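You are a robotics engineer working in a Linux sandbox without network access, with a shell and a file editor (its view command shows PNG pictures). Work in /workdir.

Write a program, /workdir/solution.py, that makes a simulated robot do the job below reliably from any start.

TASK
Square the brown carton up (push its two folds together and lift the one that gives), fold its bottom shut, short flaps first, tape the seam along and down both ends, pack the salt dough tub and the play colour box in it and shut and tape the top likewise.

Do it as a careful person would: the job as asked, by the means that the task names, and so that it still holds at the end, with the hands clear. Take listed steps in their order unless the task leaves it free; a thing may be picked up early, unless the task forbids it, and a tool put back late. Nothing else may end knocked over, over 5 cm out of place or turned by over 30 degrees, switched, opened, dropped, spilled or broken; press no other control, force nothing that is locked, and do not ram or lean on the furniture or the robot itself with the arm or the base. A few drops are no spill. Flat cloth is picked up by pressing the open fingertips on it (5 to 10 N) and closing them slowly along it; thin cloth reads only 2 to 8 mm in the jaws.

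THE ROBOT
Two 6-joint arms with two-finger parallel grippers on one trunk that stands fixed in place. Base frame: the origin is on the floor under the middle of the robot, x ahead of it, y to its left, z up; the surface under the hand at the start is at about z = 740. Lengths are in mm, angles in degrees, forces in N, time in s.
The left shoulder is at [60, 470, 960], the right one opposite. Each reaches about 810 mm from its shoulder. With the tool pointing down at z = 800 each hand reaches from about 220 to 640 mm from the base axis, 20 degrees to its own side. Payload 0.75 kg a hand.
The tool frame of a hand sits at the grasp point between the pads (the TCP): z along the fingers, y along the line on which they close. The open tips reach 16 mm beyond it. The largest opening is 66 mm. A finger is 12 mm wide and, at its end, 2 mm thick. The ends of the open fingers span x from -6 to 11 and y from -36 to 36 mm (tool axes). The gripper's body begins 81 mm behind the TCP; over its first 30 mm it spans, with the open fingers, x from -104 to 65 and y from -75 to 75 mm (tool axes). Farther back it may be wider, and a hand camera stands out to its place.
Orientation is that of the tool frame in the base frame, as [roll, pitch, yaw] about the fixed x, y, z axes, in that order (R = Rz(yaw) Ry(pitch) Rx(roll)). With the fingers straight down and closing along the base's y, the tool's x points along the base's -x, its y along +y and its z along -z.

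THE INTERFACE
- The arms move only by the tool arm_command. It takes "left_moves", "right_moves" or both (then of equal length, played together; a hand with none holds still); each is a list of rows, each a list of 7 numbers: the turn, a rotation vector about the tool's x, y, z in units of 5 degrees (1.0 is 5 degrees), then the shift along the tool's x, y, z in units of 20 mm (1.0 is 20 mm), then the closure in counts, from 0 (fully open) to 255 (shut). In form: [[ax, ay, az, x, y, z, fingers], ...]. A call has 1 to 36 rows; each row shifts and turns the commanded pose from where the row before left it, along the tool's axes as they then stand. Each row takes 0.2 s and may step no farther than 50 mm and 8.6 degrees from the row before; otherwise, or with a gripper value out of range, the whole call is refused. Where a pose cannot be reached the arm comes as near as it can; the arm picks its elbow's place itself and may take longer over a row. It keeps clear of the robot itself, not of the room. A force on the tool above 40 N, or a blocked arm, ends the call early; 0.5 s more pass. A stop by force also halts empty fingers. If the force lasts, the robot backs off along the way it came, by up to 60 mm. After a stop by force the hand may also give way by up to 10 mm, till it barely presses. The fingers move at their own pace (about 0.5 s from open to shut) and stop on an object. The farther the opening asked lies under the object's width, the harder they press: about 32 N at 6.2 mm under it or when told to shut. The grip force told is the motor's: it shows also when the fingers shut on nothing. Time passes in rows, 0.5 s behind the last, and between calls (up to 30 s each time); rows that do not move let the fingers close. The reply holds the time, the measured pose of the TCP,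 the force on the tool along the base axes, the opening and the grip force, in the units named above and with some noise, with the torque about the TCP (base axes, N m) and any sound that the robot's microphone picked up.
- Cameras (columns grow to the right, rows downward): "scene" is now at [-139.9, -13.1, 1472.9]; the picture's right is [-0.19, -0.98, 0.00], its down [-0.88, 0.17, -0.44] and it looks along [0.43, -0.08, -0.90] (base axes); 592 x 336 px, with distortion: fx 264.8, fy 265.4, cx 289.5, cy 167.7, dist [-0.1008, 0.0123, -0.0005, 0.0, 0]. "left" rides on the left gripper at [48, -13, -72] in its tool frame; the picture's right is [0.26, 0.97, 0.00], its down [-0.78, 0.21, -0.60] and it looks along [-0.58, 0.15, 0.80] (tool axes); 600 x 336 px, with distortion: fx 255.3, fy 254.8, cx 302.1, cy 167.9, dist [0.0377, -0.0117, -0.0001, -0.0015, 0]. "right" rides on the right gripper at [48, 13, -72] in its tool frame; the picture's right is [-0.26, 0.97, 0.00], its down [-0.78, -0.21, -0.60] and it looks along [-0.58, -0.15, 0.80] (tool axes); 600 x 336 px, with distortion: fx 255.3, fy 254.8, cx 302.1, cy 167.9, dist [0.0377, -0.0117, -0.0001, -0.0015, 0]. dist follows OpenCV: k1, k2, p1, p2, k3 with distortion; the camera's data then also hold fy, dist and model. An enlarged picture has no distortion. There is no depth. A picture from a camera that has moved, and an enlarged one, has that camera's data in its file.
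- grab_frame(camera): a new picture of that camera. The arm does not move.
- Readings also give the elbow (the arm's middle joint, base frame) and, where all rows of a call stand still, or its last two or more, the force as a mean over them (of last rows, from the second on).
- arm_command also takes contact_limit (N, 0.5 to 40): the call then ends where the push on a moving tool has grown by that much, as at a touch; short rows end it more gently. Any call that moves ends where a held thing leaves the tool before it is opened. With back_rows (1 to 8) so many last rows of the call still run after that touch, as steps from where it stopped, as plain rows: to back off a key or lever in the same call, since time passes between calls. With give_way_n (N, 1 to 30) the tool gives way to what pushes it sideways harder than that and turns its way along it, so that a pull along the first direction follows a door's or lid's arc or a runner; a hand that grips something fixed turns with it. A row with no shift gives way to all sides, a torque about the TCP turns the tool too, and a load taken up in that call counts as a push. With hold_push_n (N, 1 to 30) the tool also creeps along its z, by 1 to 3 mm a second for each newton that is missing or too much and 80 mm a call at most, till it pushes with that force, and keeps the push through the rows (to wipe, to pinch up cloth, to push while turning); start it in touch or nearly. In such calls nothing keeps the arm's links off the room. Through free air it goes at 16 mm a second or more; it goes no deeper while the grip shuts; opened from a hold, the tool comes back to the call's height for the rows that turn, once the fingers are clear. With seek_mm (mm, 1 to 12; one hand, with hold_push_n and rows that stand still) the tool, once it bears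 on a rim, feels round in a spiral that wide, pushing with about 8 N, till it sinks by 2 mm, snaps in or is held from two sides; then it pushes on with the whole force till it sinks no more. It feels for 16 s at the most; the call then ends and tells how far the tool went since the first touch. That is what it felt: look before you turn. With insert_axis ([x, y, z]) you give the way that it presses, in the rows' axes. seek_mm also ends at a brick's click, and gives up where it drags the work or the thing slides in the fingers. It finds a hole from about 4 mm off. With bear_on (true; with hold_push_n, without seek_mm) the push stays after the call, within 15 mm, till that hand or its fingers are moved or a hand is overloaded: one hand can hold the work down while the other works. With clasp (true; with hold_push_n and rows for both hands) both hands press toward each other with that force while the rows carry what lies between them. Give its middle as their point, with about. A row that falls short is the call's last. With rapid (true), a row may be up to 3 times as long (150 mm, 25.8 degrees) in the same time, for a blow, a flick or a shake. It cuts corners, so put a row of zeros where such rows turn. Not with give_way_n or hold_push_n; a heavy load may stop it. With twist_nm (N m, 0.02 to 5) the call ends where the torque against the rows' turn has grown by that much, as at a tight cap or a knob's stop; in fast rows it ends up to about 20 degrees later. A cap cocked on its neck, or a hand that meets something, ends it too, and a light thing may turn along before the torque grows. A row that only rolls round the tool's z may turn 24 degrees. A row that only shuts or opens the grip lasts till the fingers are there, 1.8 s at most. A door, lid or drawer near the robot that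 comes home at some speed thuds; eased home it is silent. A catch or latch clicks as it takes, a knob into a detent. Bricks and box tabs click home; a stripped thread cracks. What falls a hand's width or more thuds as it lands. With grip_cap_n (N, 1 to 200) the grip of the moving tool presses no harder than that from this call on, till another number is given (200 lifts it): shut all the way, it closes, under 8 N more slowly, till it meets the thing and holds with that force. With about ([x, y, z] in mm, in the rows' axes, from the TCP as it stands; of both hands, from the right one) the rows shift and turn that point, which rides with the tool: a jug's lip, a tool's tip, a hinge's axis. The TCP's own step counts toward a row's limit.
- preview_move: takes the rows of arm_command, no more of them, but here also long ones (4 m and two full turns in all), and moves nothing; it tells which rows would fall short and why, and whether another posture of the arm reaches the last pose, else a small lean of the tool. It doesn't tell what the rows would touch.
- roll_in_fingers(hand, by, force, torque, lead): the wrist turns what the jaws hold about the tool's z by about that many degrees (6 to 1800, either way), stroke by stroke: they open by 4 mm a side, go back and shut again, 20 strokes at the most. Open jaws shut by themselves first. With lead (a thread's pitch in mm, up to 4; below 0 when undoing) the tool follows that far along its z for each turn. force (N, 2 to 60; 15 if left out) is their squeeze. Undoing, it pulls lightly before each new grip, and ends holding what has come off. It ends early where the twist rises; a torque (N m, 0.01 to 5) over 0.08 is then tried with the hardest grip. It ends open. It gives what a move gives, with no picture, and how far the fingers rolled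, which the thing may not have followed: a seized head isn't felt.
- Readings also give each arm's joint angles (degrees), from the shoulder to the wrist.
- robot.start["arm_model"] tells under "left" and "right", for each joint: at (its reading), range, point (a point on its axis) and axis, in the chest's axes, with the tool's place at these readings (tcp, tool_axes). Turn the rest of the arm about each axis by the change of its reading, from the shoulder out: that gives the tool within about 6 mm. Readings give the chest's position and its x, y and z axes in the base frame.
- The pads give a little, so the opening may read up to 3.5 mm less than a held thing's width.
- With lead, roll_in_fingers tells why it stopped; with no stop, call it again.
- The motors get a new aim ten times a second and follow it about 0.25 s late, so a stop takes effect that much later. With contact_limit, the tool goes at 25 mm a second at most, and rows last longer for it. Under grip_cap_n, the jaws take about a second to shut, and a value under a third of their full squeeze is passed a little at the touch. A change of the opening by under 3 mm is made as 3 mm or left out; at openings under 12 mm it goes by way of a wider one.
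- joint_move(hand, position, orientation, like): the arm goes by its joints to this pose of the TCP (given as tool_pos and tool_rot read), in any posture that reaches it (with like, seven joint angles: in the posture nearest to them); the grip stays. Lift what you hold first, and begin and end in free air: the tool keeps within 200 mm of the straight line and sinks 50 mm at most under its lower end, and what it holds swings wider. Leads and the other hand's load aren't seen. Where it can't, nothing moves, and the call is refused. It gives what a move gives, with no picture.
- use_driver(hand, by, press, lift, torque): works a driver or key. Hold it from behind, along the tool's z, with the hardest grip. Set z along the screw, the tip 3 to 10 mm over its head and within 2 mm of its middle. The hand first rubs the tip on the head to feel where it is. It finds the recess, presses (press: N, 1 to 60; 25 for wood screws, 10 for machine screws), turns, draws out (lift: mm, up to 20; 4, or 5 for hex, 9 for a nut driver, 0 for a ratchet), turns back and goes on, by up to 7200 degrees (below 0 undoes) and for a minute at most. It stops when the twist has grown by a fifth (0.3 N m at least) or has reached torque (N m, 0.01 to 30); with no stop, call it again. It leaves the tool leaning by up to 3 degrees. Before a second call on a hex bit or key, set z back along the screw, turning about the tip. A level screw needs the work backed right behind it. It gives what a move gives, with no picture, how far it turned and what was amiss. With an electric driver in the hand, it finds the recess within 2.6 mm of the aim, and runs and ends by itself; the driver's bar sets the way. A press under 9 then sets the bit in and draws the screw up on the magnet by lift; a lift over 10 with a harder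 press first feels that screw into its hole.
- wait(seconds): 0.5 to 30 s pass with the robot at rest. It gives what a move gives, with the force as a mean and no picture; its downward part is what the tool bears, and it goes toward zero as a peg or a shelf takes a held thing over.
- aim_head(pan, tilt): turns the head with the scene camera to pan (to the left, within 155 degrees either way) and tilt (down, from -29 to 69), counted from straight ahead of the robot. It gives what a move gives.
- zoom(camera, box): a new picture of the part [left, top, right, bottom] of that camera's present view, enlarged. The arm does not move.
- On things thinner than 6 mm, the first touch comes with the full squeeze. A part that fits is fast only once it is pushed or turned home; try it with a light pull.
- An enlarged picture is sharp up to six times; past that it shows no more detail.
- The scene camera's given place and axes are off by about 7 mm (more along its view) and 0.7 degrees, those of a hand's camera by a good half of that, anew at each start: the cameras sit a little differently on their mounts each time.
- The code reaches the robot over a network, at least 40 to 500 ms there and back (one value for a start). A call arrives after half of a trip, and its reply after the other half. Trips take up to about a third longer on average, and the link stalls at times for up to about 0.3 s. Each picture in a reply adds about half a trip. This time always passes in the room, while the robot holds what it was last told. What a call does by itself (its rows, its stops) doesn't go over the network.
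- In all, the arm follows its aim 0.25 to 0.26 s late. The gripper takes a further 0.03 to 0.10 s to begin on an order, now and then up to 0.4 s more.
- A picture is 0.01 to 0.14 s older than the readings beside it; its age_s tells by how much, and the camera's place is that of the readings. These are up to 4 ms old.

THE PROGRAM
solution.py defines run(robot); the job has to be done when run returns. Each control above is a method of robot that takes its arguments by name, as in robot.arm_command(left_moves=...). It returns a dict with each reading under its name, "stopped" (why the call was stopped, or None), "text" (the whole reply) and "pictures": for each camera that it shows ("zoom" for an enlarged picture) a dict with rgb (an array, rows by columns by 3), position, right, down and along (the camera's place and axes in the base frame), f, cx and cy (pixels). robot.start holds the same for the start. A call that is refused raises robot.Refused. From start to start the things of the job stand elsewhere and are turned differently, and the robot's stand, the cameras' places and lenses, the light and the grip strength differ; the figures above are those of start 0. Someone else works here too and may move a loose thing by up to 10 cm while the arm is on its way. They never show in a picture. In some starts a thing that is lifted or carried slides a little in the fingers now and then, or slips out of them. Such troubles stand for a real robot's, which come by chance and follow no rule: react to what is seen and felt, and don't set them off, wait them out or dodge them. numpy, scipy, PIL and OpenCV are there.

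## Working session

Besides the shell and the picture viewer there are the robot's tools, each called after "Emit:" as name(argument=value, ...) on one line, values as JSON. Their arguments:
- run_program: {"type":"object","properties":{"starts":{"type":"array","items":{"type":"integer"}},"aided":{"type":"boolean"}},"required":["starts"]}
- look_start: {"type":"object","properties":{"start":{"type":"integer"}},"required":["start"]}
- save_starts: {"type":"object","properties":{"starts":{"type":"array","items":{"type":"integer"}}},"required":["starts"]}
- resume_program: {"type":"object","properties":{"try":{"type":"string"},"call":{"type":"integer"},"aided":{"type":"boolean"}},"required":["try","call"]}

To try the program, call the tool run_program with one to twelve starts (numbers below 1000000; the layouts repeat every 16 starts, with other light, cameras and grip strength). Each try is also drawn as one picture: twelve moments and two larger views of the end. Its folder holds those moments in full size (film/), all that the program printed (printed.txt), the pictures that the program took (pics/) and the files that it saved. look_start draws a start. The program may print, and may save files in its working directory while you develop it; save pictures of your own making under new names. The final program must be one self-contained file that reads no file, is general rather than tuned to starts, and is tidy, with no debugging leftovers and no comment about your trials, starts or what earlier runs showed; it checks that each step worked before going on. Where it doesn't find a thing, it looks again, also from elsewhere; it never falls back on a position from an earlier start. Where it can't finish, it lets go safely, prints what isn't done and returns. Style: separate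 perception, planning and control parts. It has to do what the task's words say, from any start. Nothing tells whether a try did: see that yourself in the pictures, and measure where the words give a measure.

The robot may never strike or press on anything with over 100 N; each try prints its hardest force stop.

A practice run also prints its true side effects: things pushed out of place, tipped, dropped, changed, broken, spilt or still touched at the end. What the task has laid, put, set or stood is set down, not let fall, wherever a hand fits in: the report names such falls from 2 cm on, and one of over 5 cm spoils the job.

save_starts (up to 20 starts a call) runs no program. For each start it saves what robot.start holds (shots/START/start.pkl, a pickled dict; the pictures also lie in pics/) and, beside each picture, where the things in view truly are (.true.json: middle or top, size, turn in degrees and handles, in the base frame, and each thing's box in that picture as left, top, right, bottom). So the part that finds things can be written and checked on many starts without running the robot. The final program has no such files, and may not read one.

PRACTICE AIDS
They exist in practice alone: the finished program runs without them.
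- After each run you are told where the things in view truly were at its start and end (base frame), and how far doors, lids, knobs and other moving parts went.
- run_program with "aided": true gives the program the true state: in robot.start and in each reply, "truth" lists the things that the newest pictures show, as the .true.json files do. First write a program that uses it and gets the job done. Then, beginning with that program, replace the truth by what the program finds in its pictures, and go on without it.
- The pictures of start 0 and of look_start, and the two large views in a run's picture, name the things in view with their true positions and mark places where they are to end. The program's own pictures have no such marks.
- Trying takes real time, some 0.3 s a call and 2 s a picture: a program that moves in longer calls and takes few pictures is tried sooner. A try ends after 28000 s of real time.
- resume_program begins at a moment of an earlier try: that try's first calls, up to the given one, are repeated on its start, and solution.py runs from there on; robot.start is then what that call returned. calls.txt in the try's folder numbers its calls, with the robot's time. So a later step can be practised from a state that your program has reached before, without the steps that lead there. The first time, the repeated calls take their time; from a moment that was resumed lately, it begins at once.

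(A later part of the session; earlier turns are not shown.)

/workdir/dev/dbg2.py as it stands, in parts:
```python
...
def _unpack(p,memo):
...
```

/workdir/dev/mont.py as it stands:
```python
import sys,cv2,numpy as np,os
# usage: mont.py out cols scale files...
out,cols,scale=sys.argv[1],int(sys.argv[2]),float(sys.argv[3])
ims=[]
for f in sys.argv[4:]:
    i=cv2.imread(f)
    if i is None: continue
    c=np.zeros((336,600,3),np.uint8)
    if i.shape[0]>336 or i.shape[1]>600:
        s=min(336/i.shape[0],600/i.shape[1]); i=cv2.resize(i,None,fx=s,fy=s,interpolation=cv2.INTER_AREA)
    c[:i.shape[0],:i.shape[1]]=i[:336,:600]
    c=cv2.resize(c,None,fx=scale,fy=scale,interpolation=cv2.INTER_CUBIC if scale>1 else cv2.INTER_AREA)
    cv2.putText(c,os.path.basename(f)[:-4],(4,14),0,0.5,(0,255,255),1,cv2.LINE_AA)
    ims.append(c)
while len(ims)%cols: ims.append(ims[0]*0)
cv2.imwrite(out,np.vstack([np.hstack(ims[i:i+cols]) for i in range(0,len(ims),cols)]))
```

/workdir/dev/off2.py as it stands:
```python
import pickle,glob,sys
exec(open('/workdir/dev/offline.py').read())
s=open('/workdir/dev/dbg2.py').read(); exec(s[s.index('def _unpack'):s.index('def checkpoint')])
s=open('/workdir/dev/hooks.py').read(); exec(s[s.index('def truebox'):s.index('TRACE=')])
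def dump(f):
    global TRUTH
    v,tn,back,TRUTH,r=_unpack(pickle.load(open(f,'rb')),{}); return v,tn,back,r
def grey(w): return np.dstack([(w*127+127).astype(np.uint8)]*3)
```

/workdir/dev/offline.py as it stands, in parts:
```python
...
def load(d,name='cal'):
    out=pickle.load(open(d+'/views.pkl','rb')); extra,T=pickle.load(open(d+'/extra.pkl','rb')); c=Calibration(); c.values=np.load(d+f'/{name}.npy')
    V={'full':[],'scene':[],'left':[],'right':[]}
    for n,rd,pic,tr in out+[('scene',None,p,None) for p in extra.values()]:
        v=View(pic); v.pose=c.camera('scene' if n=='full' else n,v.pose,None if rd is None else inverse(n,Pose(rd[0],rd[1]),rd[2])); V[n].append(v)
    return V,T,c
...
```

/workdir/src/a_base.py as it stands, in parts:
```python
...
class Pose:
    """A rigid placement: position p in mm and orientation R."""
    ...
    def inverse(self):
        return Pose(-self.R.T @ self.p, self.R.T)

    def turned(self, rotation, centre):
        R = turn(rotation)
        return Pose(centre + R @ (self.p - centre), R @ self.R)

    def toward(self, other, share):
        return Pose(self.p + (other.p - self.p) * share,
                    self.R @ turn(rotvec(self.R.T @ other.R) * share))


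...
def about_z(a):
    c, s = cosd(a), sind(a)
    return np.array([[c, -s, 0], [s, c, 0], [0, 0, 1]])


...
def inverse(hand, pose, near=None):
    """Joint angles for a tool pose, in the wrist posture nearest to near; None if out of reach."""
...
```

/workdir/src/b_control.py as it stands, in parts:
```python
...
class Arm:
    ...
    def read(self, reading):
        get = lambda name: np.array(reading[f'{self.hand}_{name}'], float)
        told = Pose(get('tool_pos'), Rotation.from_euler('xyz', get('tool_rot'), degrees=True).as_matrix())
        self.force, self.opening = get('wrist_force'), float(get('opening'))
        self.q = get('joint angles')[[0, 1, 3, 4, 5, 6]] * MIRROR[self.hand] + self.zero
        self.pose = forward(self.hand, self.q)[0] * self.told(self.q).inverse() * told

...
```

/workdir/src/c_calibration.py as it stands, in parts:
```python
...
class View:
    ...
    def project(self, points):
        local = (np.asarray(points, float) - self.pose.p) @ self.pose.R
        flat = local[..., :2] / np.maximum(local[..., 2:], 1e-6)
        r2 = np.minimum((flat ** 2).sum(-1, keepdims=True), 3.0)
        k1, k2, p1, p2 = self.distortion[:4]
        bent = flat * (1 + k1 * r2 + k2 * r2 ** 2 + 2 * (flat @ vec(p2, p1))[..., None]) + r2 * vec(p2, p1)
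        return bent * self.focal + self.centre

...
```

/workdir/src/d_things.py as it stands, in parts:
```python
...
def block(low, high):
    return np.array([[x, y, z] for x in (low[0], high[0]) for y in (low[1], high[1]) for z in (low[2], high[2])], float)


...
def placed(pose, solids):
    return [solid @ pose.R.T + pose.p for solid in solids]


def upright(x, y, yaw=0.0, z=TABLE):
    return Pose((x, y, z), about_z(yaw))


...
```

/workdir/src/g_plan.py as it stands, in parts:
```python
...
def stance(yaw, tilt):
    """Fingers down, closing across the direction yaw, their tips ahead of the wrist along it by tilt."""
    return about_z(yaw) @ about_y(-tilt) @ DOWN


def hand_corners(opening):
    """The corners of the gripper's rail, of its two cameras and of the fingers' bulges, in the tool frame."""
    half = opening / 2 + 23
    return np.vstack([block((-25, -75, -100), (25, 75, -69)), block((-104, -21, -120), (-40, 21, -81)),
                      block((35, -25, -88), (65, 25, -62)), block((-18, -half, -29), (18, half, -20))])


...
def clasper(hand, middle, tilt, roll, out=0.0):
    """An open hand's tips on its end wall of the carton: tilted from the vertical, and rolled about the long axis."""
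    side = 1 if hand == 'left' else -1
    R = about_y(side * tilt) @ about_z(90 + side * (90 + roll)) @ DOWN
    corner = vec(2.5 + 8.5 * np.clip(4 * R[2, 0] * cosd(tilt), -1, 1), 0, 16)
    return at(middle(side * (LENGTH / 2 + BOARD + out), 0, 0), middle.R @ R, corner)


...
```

View /workdir/view/m.png

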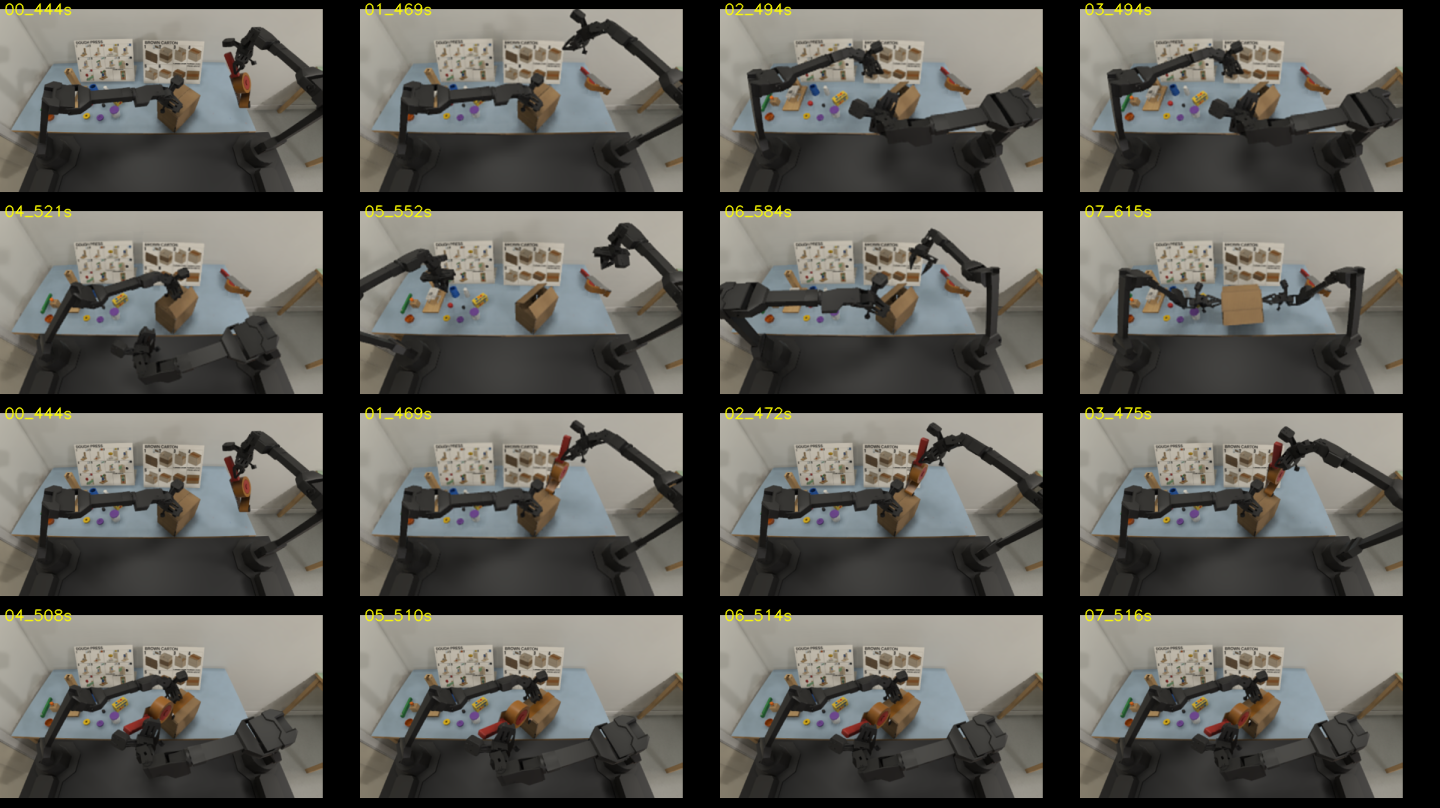

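```bash
cd /workdir; cat dev/offline.py dev/chk.py; cat > /tmp/hv.py <<'E'
exec(open('/workdir/dev/off2.py').read())
V=_unpack(pickle.load(open('/workdir/runs/099_start0/hand.pkl','rb')),{})
for i,(v,P) in enumerate(V):
    img=v.rgb[:,:,::-1].copy()
    img=(255*(img/255.)**0.6).astype(np.uint8)
    for s in [block((-25,-75,-100),(25,75,-69)),block((-104,-21,-120),(-40,21,-81)),block((35,-25,-88),(65,25,-62))]:
        cv2.polylines(img,[cv2.convexHull(v.project(placed(P,[s])[0]).round().astype(np.int32))],True,(0,255,0),1)
    cv2.imwrite(f'/tmp/h{i:02d}.png',img)
E
python3 /tmp/hv.py; python3 dev/mont.py view/m.png 4 0.62 /tmp/h0[0-9].png /tmp/h1[0-5].png
```

```text
import pickle,sys,time,glob,os
for f in ('a_base','d_things','c_calibration','e_sight','g_plan'): exec(open(f'/workdir/src/{f}.py').read())
np.set_printoptions(precision=1,suppress=True,linewidth=220)
DS=sorted(glob.glob('/workdir/runs/07[12]_*'),key=lambda d:int(d.split('start')[1]))
def load(d,name='cal'):
    out=pickle.load(open(d+'/views.pkl','rb')); extra,T=pickle.load(open(d+'/extra.pkl','rb')); c=Calibration(); c.values=np.load(d+f'/{name}.npy')
    V={'full':[],'scene':[],'left':[],'right':[]}
    for n,rd,pic,tr in out+[('scene',None,p,None) for p in extra.values()]:
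        v=View(pic); v.pose=c.camera('scene' if n=='full' else n,v.pose,None if rd is None else inverse(n,Pose(rd[0],rd[1]),rd[2])); V[n].append(v)
    return V,T,c
def flat_truth(T):
    if 'brown carton' in T: t=T['brown carton']; return vec(*t['centre'][:2],t['yaw']+90)
    t=T['brown carton inside']; a=t['yaw']+90; return vec(*(vec(*t['top'][:2])+42*vec(cosd(a),sind(a))),a)
def draw(v,solids,img=None,col=(0,255,0)):
    img=v.rgb[:,:,::-1].copy() if img is None else img
    for s in solids: cv2.polylines(img,[cv2.convexHull((v.project(s)*16).round().astype(np.int32))],True,col,1,cv2.LINE_AA,4)
    return img
def sheet(imgs,cols,scale=1,out='/workdir/view/m.png'):
    imgs=[cv2.resize(i,(int(600*scale),int(336*scale)),interpolation=cv2.INTER_AREA) for i in imgs]
    while len(imgs)%cols: imgs.append(imgs[0]*0)
    cv2.imwrite(out,np.vstack([np.hstack(imgs[i:i+cols]) for i in range(0,len(imgs),cols)]))
"""offline reach / clearance model"""
import numpy as np
exec(open('/workdir/src/a_base.py').read())
np.set_printoptions(precision=0,suppress=True,linewidth=200)
def boxpts(lo,hi,n=3):
    g=np.stack(np.meshgrid(*[np.linspace(l,h,max(2,int((h-l)/18)+2)) for l,h in zip(lo,hi)]),-1).reshape(-1,3)
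    return g[(np.isclose(g,lo)|np.isclose(g,hi)).any(1)]
def parts(hand,opening):
    s=-1 if hand=='left' else 1; o=opening/2
    P={'rail':((-25,-75,-100),(25,75,-69)),'d405':((-104,-21,-120),(-40,21,-81)),'cam':((35,13*s-12,-88),(65,13*s+12,-62)),'body':((-32,-35,-215),(32,35,-100))}
    for k,(d0,d1) in enumerate(((0,15),(15,30),(30,45),(45,65),(65,85))):
        w=6+21*min(d1,65)/65-2; t=2+23*min(d1,45)/45-3
        P[f'f{k}+']=((-w,o,16-d1),(w,o+t,16-d0)); P[f'f{k}-']=((-w,-o-t,16-d1),(w,-o,16-d0))
    return P
class Body:
    def __init__(s,name,pose,parts): s.name,s.pose,s.parts=name,pose,parts
    def pts(s,skip=()):
        out=[(k,boxpts(*v)@s.pose.R.T+s.pose.p) for k,v in s.parts.items() if not k.startswith(tuple(skip))]
        return out
    def dist(s,P):
        L=(P-s.pose.p)@s.pose.R; best=(1e9,'')
        for k,(lo,hi) in s.parts.items():
            d=np.maximum(np.array(lo)-L,L-np.array(hi)); v=(np.linalg.norm(np.maximum(d,0),axis=1)+np.minimum(d.max(1),0)).min()
            if v<best[0]: best=(v,k)
        return best
def gap(A,B,skip=()):
    best=(1e9,'')
    for k,P in A.pts(skip):
        v,j=B.dist(P)
        if v<best[0]: best=(v,f'{A.name}.{k}/{B.name}.{j}')
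    return best
def hand_bodies(hand,pose,opening=0):
    q=inverse(hand,pose); out=[Body(hand[0],pose,parts(hand,opening))]
    if q is not None:
        pts=forward(hand,q)[2]; e,w=pts[2],pts[3]
        out.append(Body(hand[0],Pose(e,frame(w-e,np.cross(w-e,Z)+1e-6)),{'fore':((-28,-30,0),(28,30,300))}))
    return out
GUN={'handle':((-155,-29,-16),(-30,-7,16)),'roll':((-10,-35,-29),(80,55,25)),'roll2':((-19,-15,-29),(89,35,25)),'roll3':((12,-44,-29),(58,64,25)),'nose':((80,-60,-29),(128,-28,25))}
def room(edge,leaf,ly=-100):
    t=np.degrees(np.arctan(.51))
    return [Body('room',Pose(),{'table':((edge,-900,640),(1000,900,740)),'platform':((-400,-640,700),(176,640,833)),'mast':((-225,-30,800),(-165,30,1500))}),
            Body('leaflet',Pose((leaf,ly,740),about_y(t)),{'':((0,-400,0),(60,400,297))})]
def flap_body(B,which,ang):
    """which: s1 (a-), s2 (a+), lp (b+), lm (b-)"""
    yaw={'s2':0,'lp':90,'s1':180,'lm':270}[which]; d,h,w=(100,45,66.5) if which[0]=='s' else (70,49,100)
    return Body(which,B*Pose((0,0,0),about_z(yaw))*Pose((d,0,h),about_y(-ang)),{'':((0,-w,0),(3.5,w,70))})
def lean(box,along,across,closing):
    return frame(-(Z+box.R[:,0]*np.tan(np.radians(along))+box.R[:,1]*np.tan(np.radians(across))),box.R@np.array(closing,float))
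ROLLER=vec(141.5,-50.5,0)
def gun_at(B,a,z,l):
    s=B.R[:,0]; X_=-Z*cosd(l)-s*sind(l); Y_=-s*cosd(l)+Z*sind(l)
    return at(B(a,0,z),np.column_stack([X_,Y_,np.cross(X_,Y_)]),ROLLER)
def in_hand(beta): return at((-50,-18,0),about_y(beta-90)@about_z(180)@DOWN)
def reach(hand,pose):
    w=pose.p-pose.R[:,2]*HAND-SHOULDER[hand]; return np.linalg.norm(w)
def report(tag,env,L=None,R=None,G=None,oL=0,oR=0,flaps=(),quiet=False):
    s=f'{tag:14s}'; worst=[]; bodies={}
    for h,p,o in (('left',L,oL),('right',R,oR)):
        if p is None: continue
        q=inverse(h,p); s+=f' {h[0]} {reach(h,p):4.0f} '+(str(q[[0,3,4,5]]) if q is not None else 'XXX')+('!' if joint_margin(h,p)<5 else '')
        bodies[h]=hand_bodies(h,p,o)
        for b in bodies[h]:
            worst+=[gap(b,e,skip=('f0',)) for e in env]+[gap(b,f,skip=('f0','f1')) for f in flaps]
    if len(bodies)==2: worst+=[gap(a,b) for a in bodies['left'] for b in bodies['right']]
    if G is not None:
        g=Body('gun',G,GUN); worst+=[gap(g,e) for e in env]+[gap(g,b) for b in bodies.get('left',[])]
    worst=sorted(worst)[:3]
    if not quiet: print(s,' '.join(f'{n}={v:.0f}' for v,n in worst if v<25))
```

View /workdir/view/m.png

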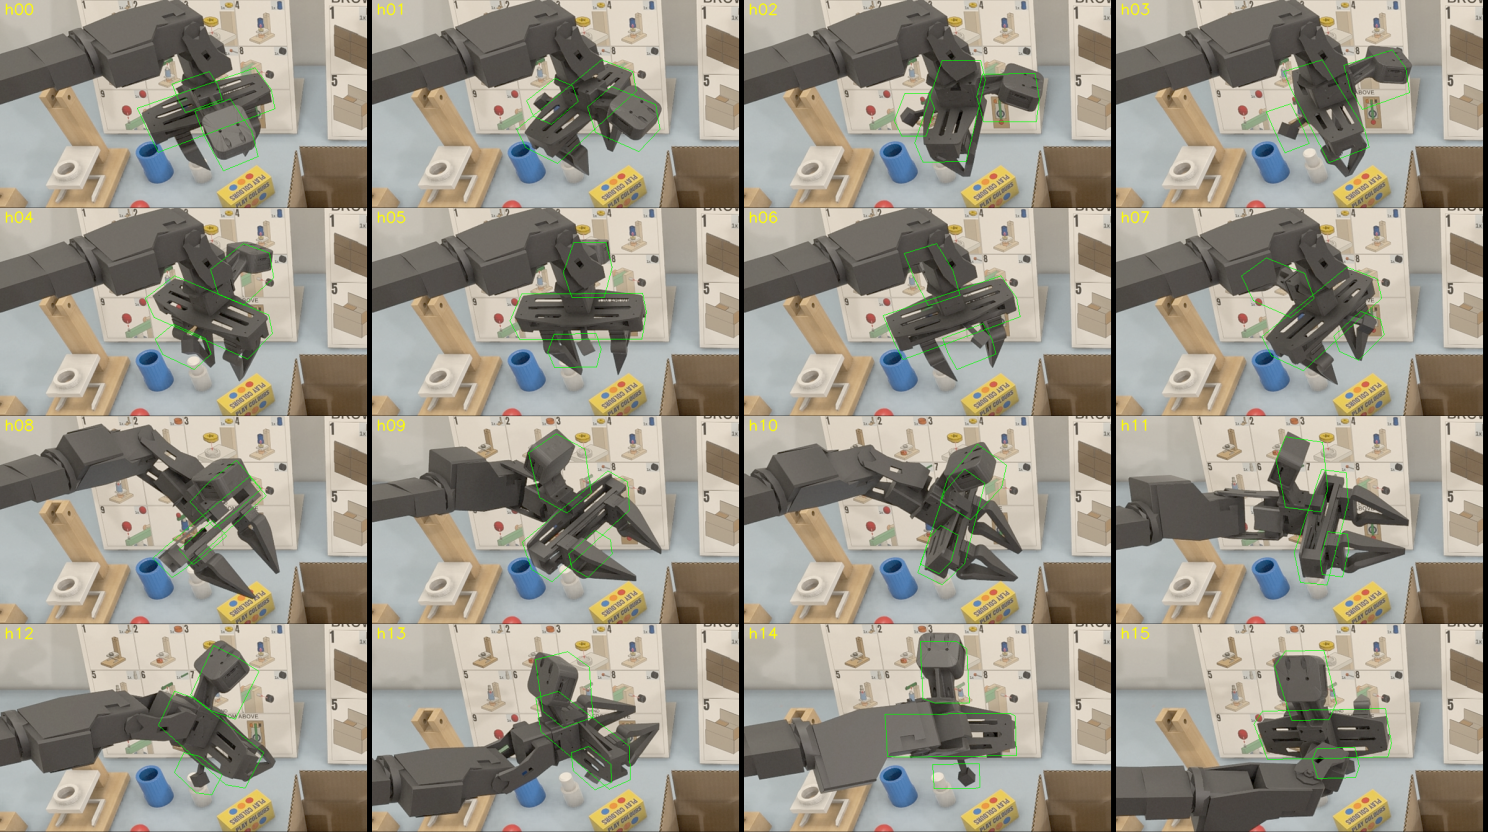

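```bash
cd /workdir; cat > /tmp/carve.py <<'E'
exec(open('/workdir/dev/off2.py').read())
V=_unpack(pickle.load(open('/workdir/runs/099_start0/hand.pkl','rb')),{})
xs,ys,zs=np.arange(-125,80,2.),np.arange(-86,87,2.),np.arange(-170,24,2.)
G=np.stack(np.meshgrid(xs,ys,zs,indexing='ij'),-1).reshape(-1,3); miss=np.zeros(len(G),int)
for v,P in V:
    f=cv2.GaussianBlur(v.rgb.astype(np.float32),(0,0),.7); 
    m=((f.max(-1)<135)&(np.abs(f[...,0]-f[...,2])<16)&(np.abs(f[...,0]-f[...,1])<12)).astype(np.uint8)
    m=cv2.morphologyEx(m,cv2.MORPH_CLOSE,np.ones((5,5),np.uint8))
    px=v.project(G@P.R.T+P.p).round().astype(int); ok=(px>=0).all(1)&(px<v.size).all(1)
    miss[ok]+=m[px[ok,1],px[ok,0]]==0
O=(miss<=1).reshape(len(xs),len(ys),len(zs)); np.savez('/workdir/dev/hand_vox.npz',O=O,xs=xs,ys=ys,zs=zs)
import matplotlib; matplotlib.use('Agg'); import matplotlib.pyplot as plt
fig,ax=plt.subplots(1,3,figsize=(16,6))
ax[0].imshow(O.sum(1).T>0,extent=(xs[0]-1,xs[-1]+1,zs[-1]+1,zs[0]-1)); ax[0].set_title('x-z')
ax[1].imshow(O.sum(0).T>0,extent=(ys[0]-1,ys[-1]+1,zs[-1]+1,zs[0]-1)); ax[1].set_title('y-z')
zmax=np.where(O.any(2),zs[O.shape[2]-1-np.argmax(O[:,:,::-1],2)],np.nan); im=ax[2].imshow(zmax.T,extent=(xs[0]-1,xs[-1]+1,ys[-1]+1,ys[0]-1),cmap='nipy_spectral',vmin=-130,vmax=-40); plt.colorbar(im)
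for a in ax: a.grid(alpha=.4); a.xaxis.set_major_locator(plt.MultipleLocator(20)); a.yaxis.set_major_locator(plt.MultipleLocator(20))
plt.tight_layout(); plt.savefig('/workdir/view/m.png',dpi=90)
E
python3 /tmp/carve.py
```

```text
Traceback (most recent call last):
  File "/tmp/carve.py", line 12, in <module>
    import matplotlib; matplotlib.use('Agg'); import matplotlib.pyplot as plt
    ^^^^^^^^^^^^^^^^^
ModuleNotFoundError: No module named 'matplotlib'
```

View /workdir/view/m.png

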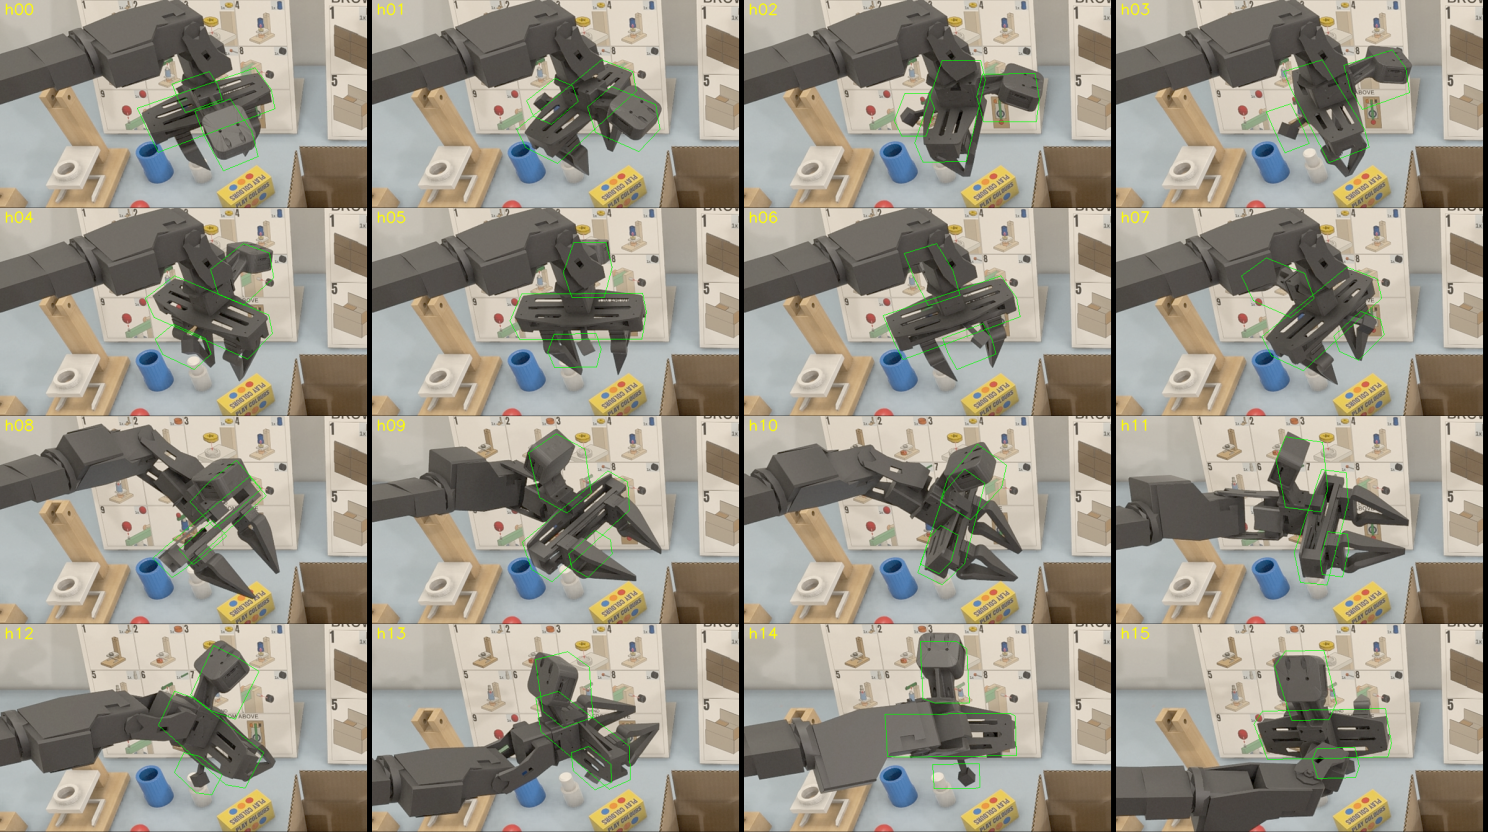

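```bash
cd /workdir; cat > /tmp/cv.py <<'E'
import numpy as np,cv2
d=np.load('/workdir/dev/hand_vox.npz'); O,xs,ys,zs=d['O'],d['xs'],d['ys'],d['zs']
def im(M,u,v):
    I=cv2.resize(M,None,fx=4,fy=4,interpolation=cv2.INTER_NEAREST)
    for t in range(-160,100,20):
        if u[0]<=t<=u[-1]: x=int((t-u[0])*2+2); cv2.line(I,(x,0),(x,999),(90,90,90),1); cv2.putText(I,str(t),(x-10,10),0,.33,(0,255,255),1)
        if v[0]<=t<=v[-1]: y=int((t-v[0])*2+2); cv2.line(I,(0,y),(999,y),(90,90,90),1); cv2.putText(I,str(t),(0,y+3),0,.33,(0,255,255),1)
    return cv2.copyMakeBorder(I,0,400-I.shape[0],0,6,cv2.BORDER_CONSTANT)
g=lambda M:np.dstack([np.where(M>0,np.clip(110+M*6,0,255),0).astype(np.uint8)]*3)
zmax=np.where(O.any(2),zs[O.shape[2]-1-np.argmax(O[:,:,::-1],2)],-170)
cv2.imwrite('/workdir/view/m.png',np.hstack([im(g(O.sum(1).T),xs,zs),im(g(O.sum(0).T),ys,zs),im(cv2.applyColorMap(np.clip((zmax.T+130)*255/90,0,255).astype(np.uint8),cv2.COLORMAP_TURBO),xs,ys)]))
E
python3 /tmp/cv.py
```

```text
(no output)
```

View /workdir/view/m.png

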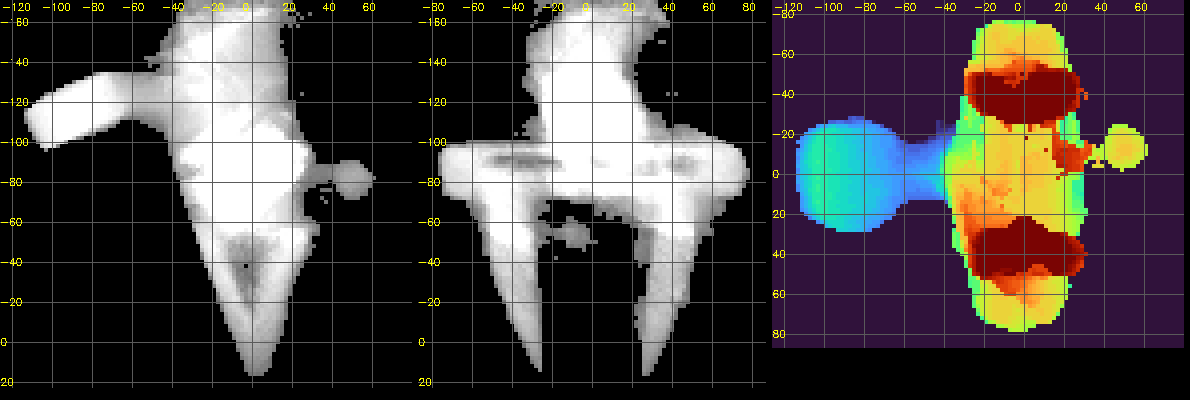

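```bash
cd /workdir; cat > dev/packfit.py <<'E'
exec(open('/workdir/dev/offline.py').read())
from scipy import ndimage as ndi
d=np.load('/workdir/dev/hand_vox.npz'); O,xs,ys,zs=d['O'],d['xs'],d['ys'],d['zs']
O=ndi.binary_opening(O,np.ones((2,2,2))); S=O&~ndi.binary_erosion(O)
H0=np.stack(np.meshgrid(xs,ys,zs,indexing='ij'),-1)[S][::3]
def hand(op):
    H=H0.copy(); f=(H[:,2]>-66)&(abs(H[:,1])>20); H[f,1]+=np.sign(H[f,1])*(op-50)/2; return H
def boxd(P,lo,hi):
    d=np.maximum(np.array(lo)-P,P-np.array(hi)); return np.linalg.norm(np.maximum(d,0),axis=1)+np.minimum(d.max(1),0)
W={'+a':((100,-70,0),(104,70,159)),'-a':((-104,-70,0),(-100,70,159)),'+b':((-100,70,0),(100,74,163)),'-b':((-100,-74,0),(100,-70,163))}
def pose(a,b,h,yaw,tilt,lean,half):
    # frame: carton's a,b,z from the inner floor; the wrist leans to +b by tilt; thing's foot ends at (a,b)
    U=Pose((a,b,0),about_z(yaw)); g=U*at((0,0,h),stance(-90,tilt))
    return g.turned(U.R@Y*-lean,U(-half*np.sign(lean),0,0))
def clear(P,op,others=()):
    H=hand(op)@P.R.T+P.p; r={k:boxd(H,*v).min() for k,v in W.items()}
    for c in others: r['tub']=np.maximum(np.hypot(*(H[:,:2]-c).T)-28,H[:,2]-63).min()
    return r
if __name__=='__main__':
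  for h in (42,47):
    for lean in (10,15,20):
        for a in (50,60):
            best=max(((min(clear(pose(a,b,h,yaw,t,lean,28),66).values()),b,yaw,t) for b in range(-38,-5,5) for yaw in (-10,0,10,20) for t in (5,10,15,20,25)))
            print('tub h',h,'lean',lean,'a',a,'best %.1f b %d yaw %d tilt %d'%best,{k:round(v) for k,v in clear(pose(a,best[1],h,best[2],best[3],lean,28),66).items()})
  for h in (27,33,38):
    for a in (-15,-8):
        best=max(((min(clear(pose(a,b,h,0,t,0,22),56).values()),b,t) for b in range(-50,-5,4) for t in (5,10,15,20,25,30)))
        print('box h',h,'a',a,'best %.1f btip %d tilt %d'%best,{k:round(v) for k,v in clear(pose(a,best[1],h,0,best[2],0,22),56,[vec(60,-25)]).items()})
E
time python3 dev/packfit.py
```

```text
tub h 42 lean 10 a 50 best 12.6 b -23 yaw 20 tilt 25 {'+a': 13, '-a': 40, '+b': 14, '-b': 23}
tub h 42 lean 10 a 60 best 2.6 b -13 yaw 20 tilt 25 {'+a': 3, '-a': 50, '+b': 4, '-b': 24}
tub h 42 lean 15 a 50 best 17.9 b -18 yaw 20 tilt 20 {'+a': 23, '-a': 32, '+b': 18, '-b': 18}
tub h 42 lean 15 a 60 best 13.9 b -23 yaw 20 tilt 25 {'+a': 14, '-a': 40, '+b': 17, '-b': 20}
tub h 42 lean 20 a 50 best 16.0 b -23 yaw 20 tilt 25 {'+a': 32, '-a': 20, '+b': 20, '-b': 16}
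tub h 42 lean 20 a 60 best 16.0 b -23 yaw 20 tilt 25 {'+a': 22, '-a': 30, '+b': 20, '-b': 16}
tub h 47 lean 10 a 50 best 13.4 b -23 yaw 20 tilt 25 {'+a': 13, '-a': 39, '+b': 14, '-b': 25}
tub h 47 lean 10 a 60 best 3.4 b -13 yaw 20 tilt 25 {'+a': 3, '-a': 49, '+b': 4, '-b': 29}
tub h 47 lean 15 a 50 best 19.0 b -13 yaw 20 tilt 15 {'+a': 22, '-a': 33, '+b': 20, '-b': 19}
tub h 47 lean 15 a 60 best 15.2 b -23 yaw 20 tilt 25 {'+a': 15, '-a': 38, '+b': 17, '-b': 22}
tub h 47 lean 20 a 50 best 19.2 b -38 yaw 10 tilt 25 {'+a': 30, '-a': 22, '+b': 23, '-b': 19}
tub h 47 lean 20 a 60 best 19.2 b -38 yaw 10 tilt 25 {'+a': 20, '-a': 32, '+b': 23, '-b': 19}
box h 27 a -15 best 9.0 btip -42 tilt 30 {'+a': 37, '-a': 9, '+b': 11, '-b': 11, 'tub': -3}
box h 27 a -8 best 11.1 btip -46 tilt 30 {'+a': 30, '-a': 16, '+b': 15, '-b': 11, 'tub': -7}
box h 33 a -15 best 9.0 btip -30 tilt 20 {'+a': 37, '-a': 9, '+b': 10, '-b': 11, 'tub': 2}
box h 33 a -8 best 16.0 btip -50 tilt 30 {'+a': 30, '-a': 16, '+b': 19, '-b': 17, 'tub': -5}
box h 38 a -15 best 9.0 btip -22 tilt 15 {'+a': 37, '-a': 9, '+b': 9, '-b': 12, 'tub': 4}
box h 38 a -8 best 16.0 btip -42 tilt 25 {'+a': 30, '-a': 16, '+b': 16, '-b': 19, 'tub': -3}
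real	0m3.850s
user	0m3.849s
sys	0m0.110s
```

```bash
cd /workdir; cat > /tmp/fl.py <<'E'
exec(open('/workdir/dev/offline.py').read())
def route(start,goal,r0,r1,hz):
    lifted, high = start + 20 * Z, Pose(((start.p[0] + goal.p[0]) / 2, -20, TABLE + hz), goal.R)
    turned = Pose(lifted.p + 15 * Y+30*Z, goal.R)
    route = [(lifted.toward(turned, share), 32, r0) for share in (0, 0.5, 1)]
    route += [(turned.toward(high, share), 32 + 58 * share, r0) for share in (0.25, 0.5, 0.75, 1)]
    route += [(high, 90, roll) for roll in np.linspace(r0,r1,5)[1:]]
    return route + [(high.toward(goal + 15 * Z, share), 90 - 55 * share, r1) for share in (0.25, 0.5, 0.75, 1)]
for r0,r1 in ((0,180),(180,0),(-180,0)):
    print(r0,r1)
    for m,t,r in route(upright(350,-115,135,859-28),upright(345,30,90,791+28),r0,r1,195):
        print(int(t),int(r),*[f"{inverse(h,clasper(h,m,t,r)).round().astype(int)} low {placed(clasper(h,m,t,r),[hand_corners(66)])[0][:,2].min():.0f}" for h in HANDS])
E
python3 /tmp/fl.py
```

```text
0 180
32 0 [-73  29  94  29  31 -49] low 869 [  24   36   82   30   77 -122] low 869
32 0 [-61  23 100  -8  25  13] low 884 [  23   21  105   37   61 -111] low 884
32 0 [-50  27  91 -31  41  60] low 899 [ 27   7 123  43  44 -93] low 899
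46 0 [-45  22 105 -64  35  94] low 897 [  24    8  126   67   46 -115] low 897
61 0 [-39  20 115 -94  43 127] low 884 [  22   12  129   86   55 -134] low 884
75 0 [ -34   23  121 -110   58  145] low 873 [  22   19  130  101   66 -148] low 873
90 0 [ -31   27  124 -117   76  155] low 872 [  24   25  128  112   79 -156] low 872
90 45 [ -31   27  124 -117   76  110] low 866 [  24   26  128  112   79 -110] low 866
90 90 [ -30   28  124 -117   76   65] low 860 [ 24  26 128 112  79 -66] low 860
90 135 [ -31   28  124 -117   76   20] low 845 [ 24  26 128 112  80 -21] low 845
90 180 [ -31   28  124 -118   76  -25] low 828 [ 24  26 128 112  80  24] low 828
76 180 [ -29   24  125 -109   63  -30] low 822 [ 27  23 127 107  65  29] low 822
62 180 [-30  20 125 -98  51 -40] low 827 [ 31  21 124  98  50  40] low 827
48 180 [-32  18 123 -81  40 -55] low 837 [ 37  21 119  82  37  59] low 837
35 180 [-36  18 120 -57  34 -79] low 847 [ 43  23 111  53  32  90] low 847
180 0
32 180 [-73  28  96  29  30 130] low 866 [23 36 82 30 77 58] low 866
32 180 [ -61   23  101   -8   24 -167] low 881 [ 22  21 105  38  60  69] low 881
32 180 [ -50   26   93  -32   40 -119] low 896 [ 26   7 123  44  44  85] low 896
46 180 [-44  22 106 -65  35 -84] low 878 [ 23   8 127  67  47  63] low 878
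61 180 [-39  21 115 -95  43 -52] low 854 [ 21  13 129  87  55  45] low 854
75 180 [ -34   24  121 -111   59  -34] low 835 [ 22  20 130 101  66  31] low 835
90 180 [ -31   28  124 -118   76  -25] low 828 [ 24  26 128 112  80  24] low 828
90 135 [ -31   28  124 -117   76   20] low 845 [ 24  26 128 112  80 -21] low 845
90 90 [ -30   28  124 -117   76   65] low 860 [ 24  26 128 112  79 -66] low 860
90 45 [ -31   27  124 -117   76  110] low 866 [  24   26  128  112   79 -110] low 866
90 0 [ -31   27  124 -117   76  155] low 872 [  24   25  128  112   79 -156] low 872
76 0 [ -30   23  125 -109   63  149] low 860 [  27   23  127  107   64 -150] low 860
62 0 [-30  20 125 -97  50 139] low 858 [  32   20  124   98   50 -139] low 858
48 0 [-33  18 123 -80  40 123] low 857 [  37   20  118   81   37 -119] low 857
35 0 [-36  18 119 -56  34 100] low 850 [ 43  23 110  52  32 -88] low 850
-180 0
32 -180 [-73  28  96  29  30 130] low 866 [23 36 82 30 77 58] low 866
32 -180 [ -61   23  101   -8   24 -167] low 881 [ 22  21 105  38  60  69] low 881
32 -180 [ -50   26   93  -32   40 -119] low 896 [ 26   7 123  44  44  85] low 896
46 -180 [-44  22 106 -65  35 -84] low 878 [ 23   8 127  67  47  63] low 878
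61 -180 [-39  21 115 -95  43 -52] low 854 [ 21  13 129  87  55  45] low 854
75 -180 [ -34   24  121 -111   59  -34] low 835 [ 22  20 130 101  66  31] low 835
90 -180 [ -31   28  124 -118   76  -25] low 828 [ 24  26 128 112  80  24] low 828
90 -135 [ -31   28  124 -118   76  -70] low 845 [ 25  26 129 112  80  69] low 845
90 -90 [ -31   27  125 -118   76 -115] low 860 [ 25  26 129 112  80 114] low 860
90 -45 [ -31   27  124 -118   76 -160] low 866 [ 25  25 129 112  79 159] low 866
90 0 [ -31   27  124 -117   76  155] low 872 [  24   25  128  112   79 -156] low 872
76 0 [ -30   23  125 -109   63  149] low 860 [  27   23  127  107   64 -150] low 860
62 0 [-30  20 125 -97  50 139] low 858 [  32   20  124   98   50 -139] low 858
48 0 [-33  18 123 -80  40 123] low 857 [  37   20  118   81   37 -119] low 857
35 0 [-36  18 119 -56  34 100] low 850 [ 43  23 110  52  32 -88] low 850
```

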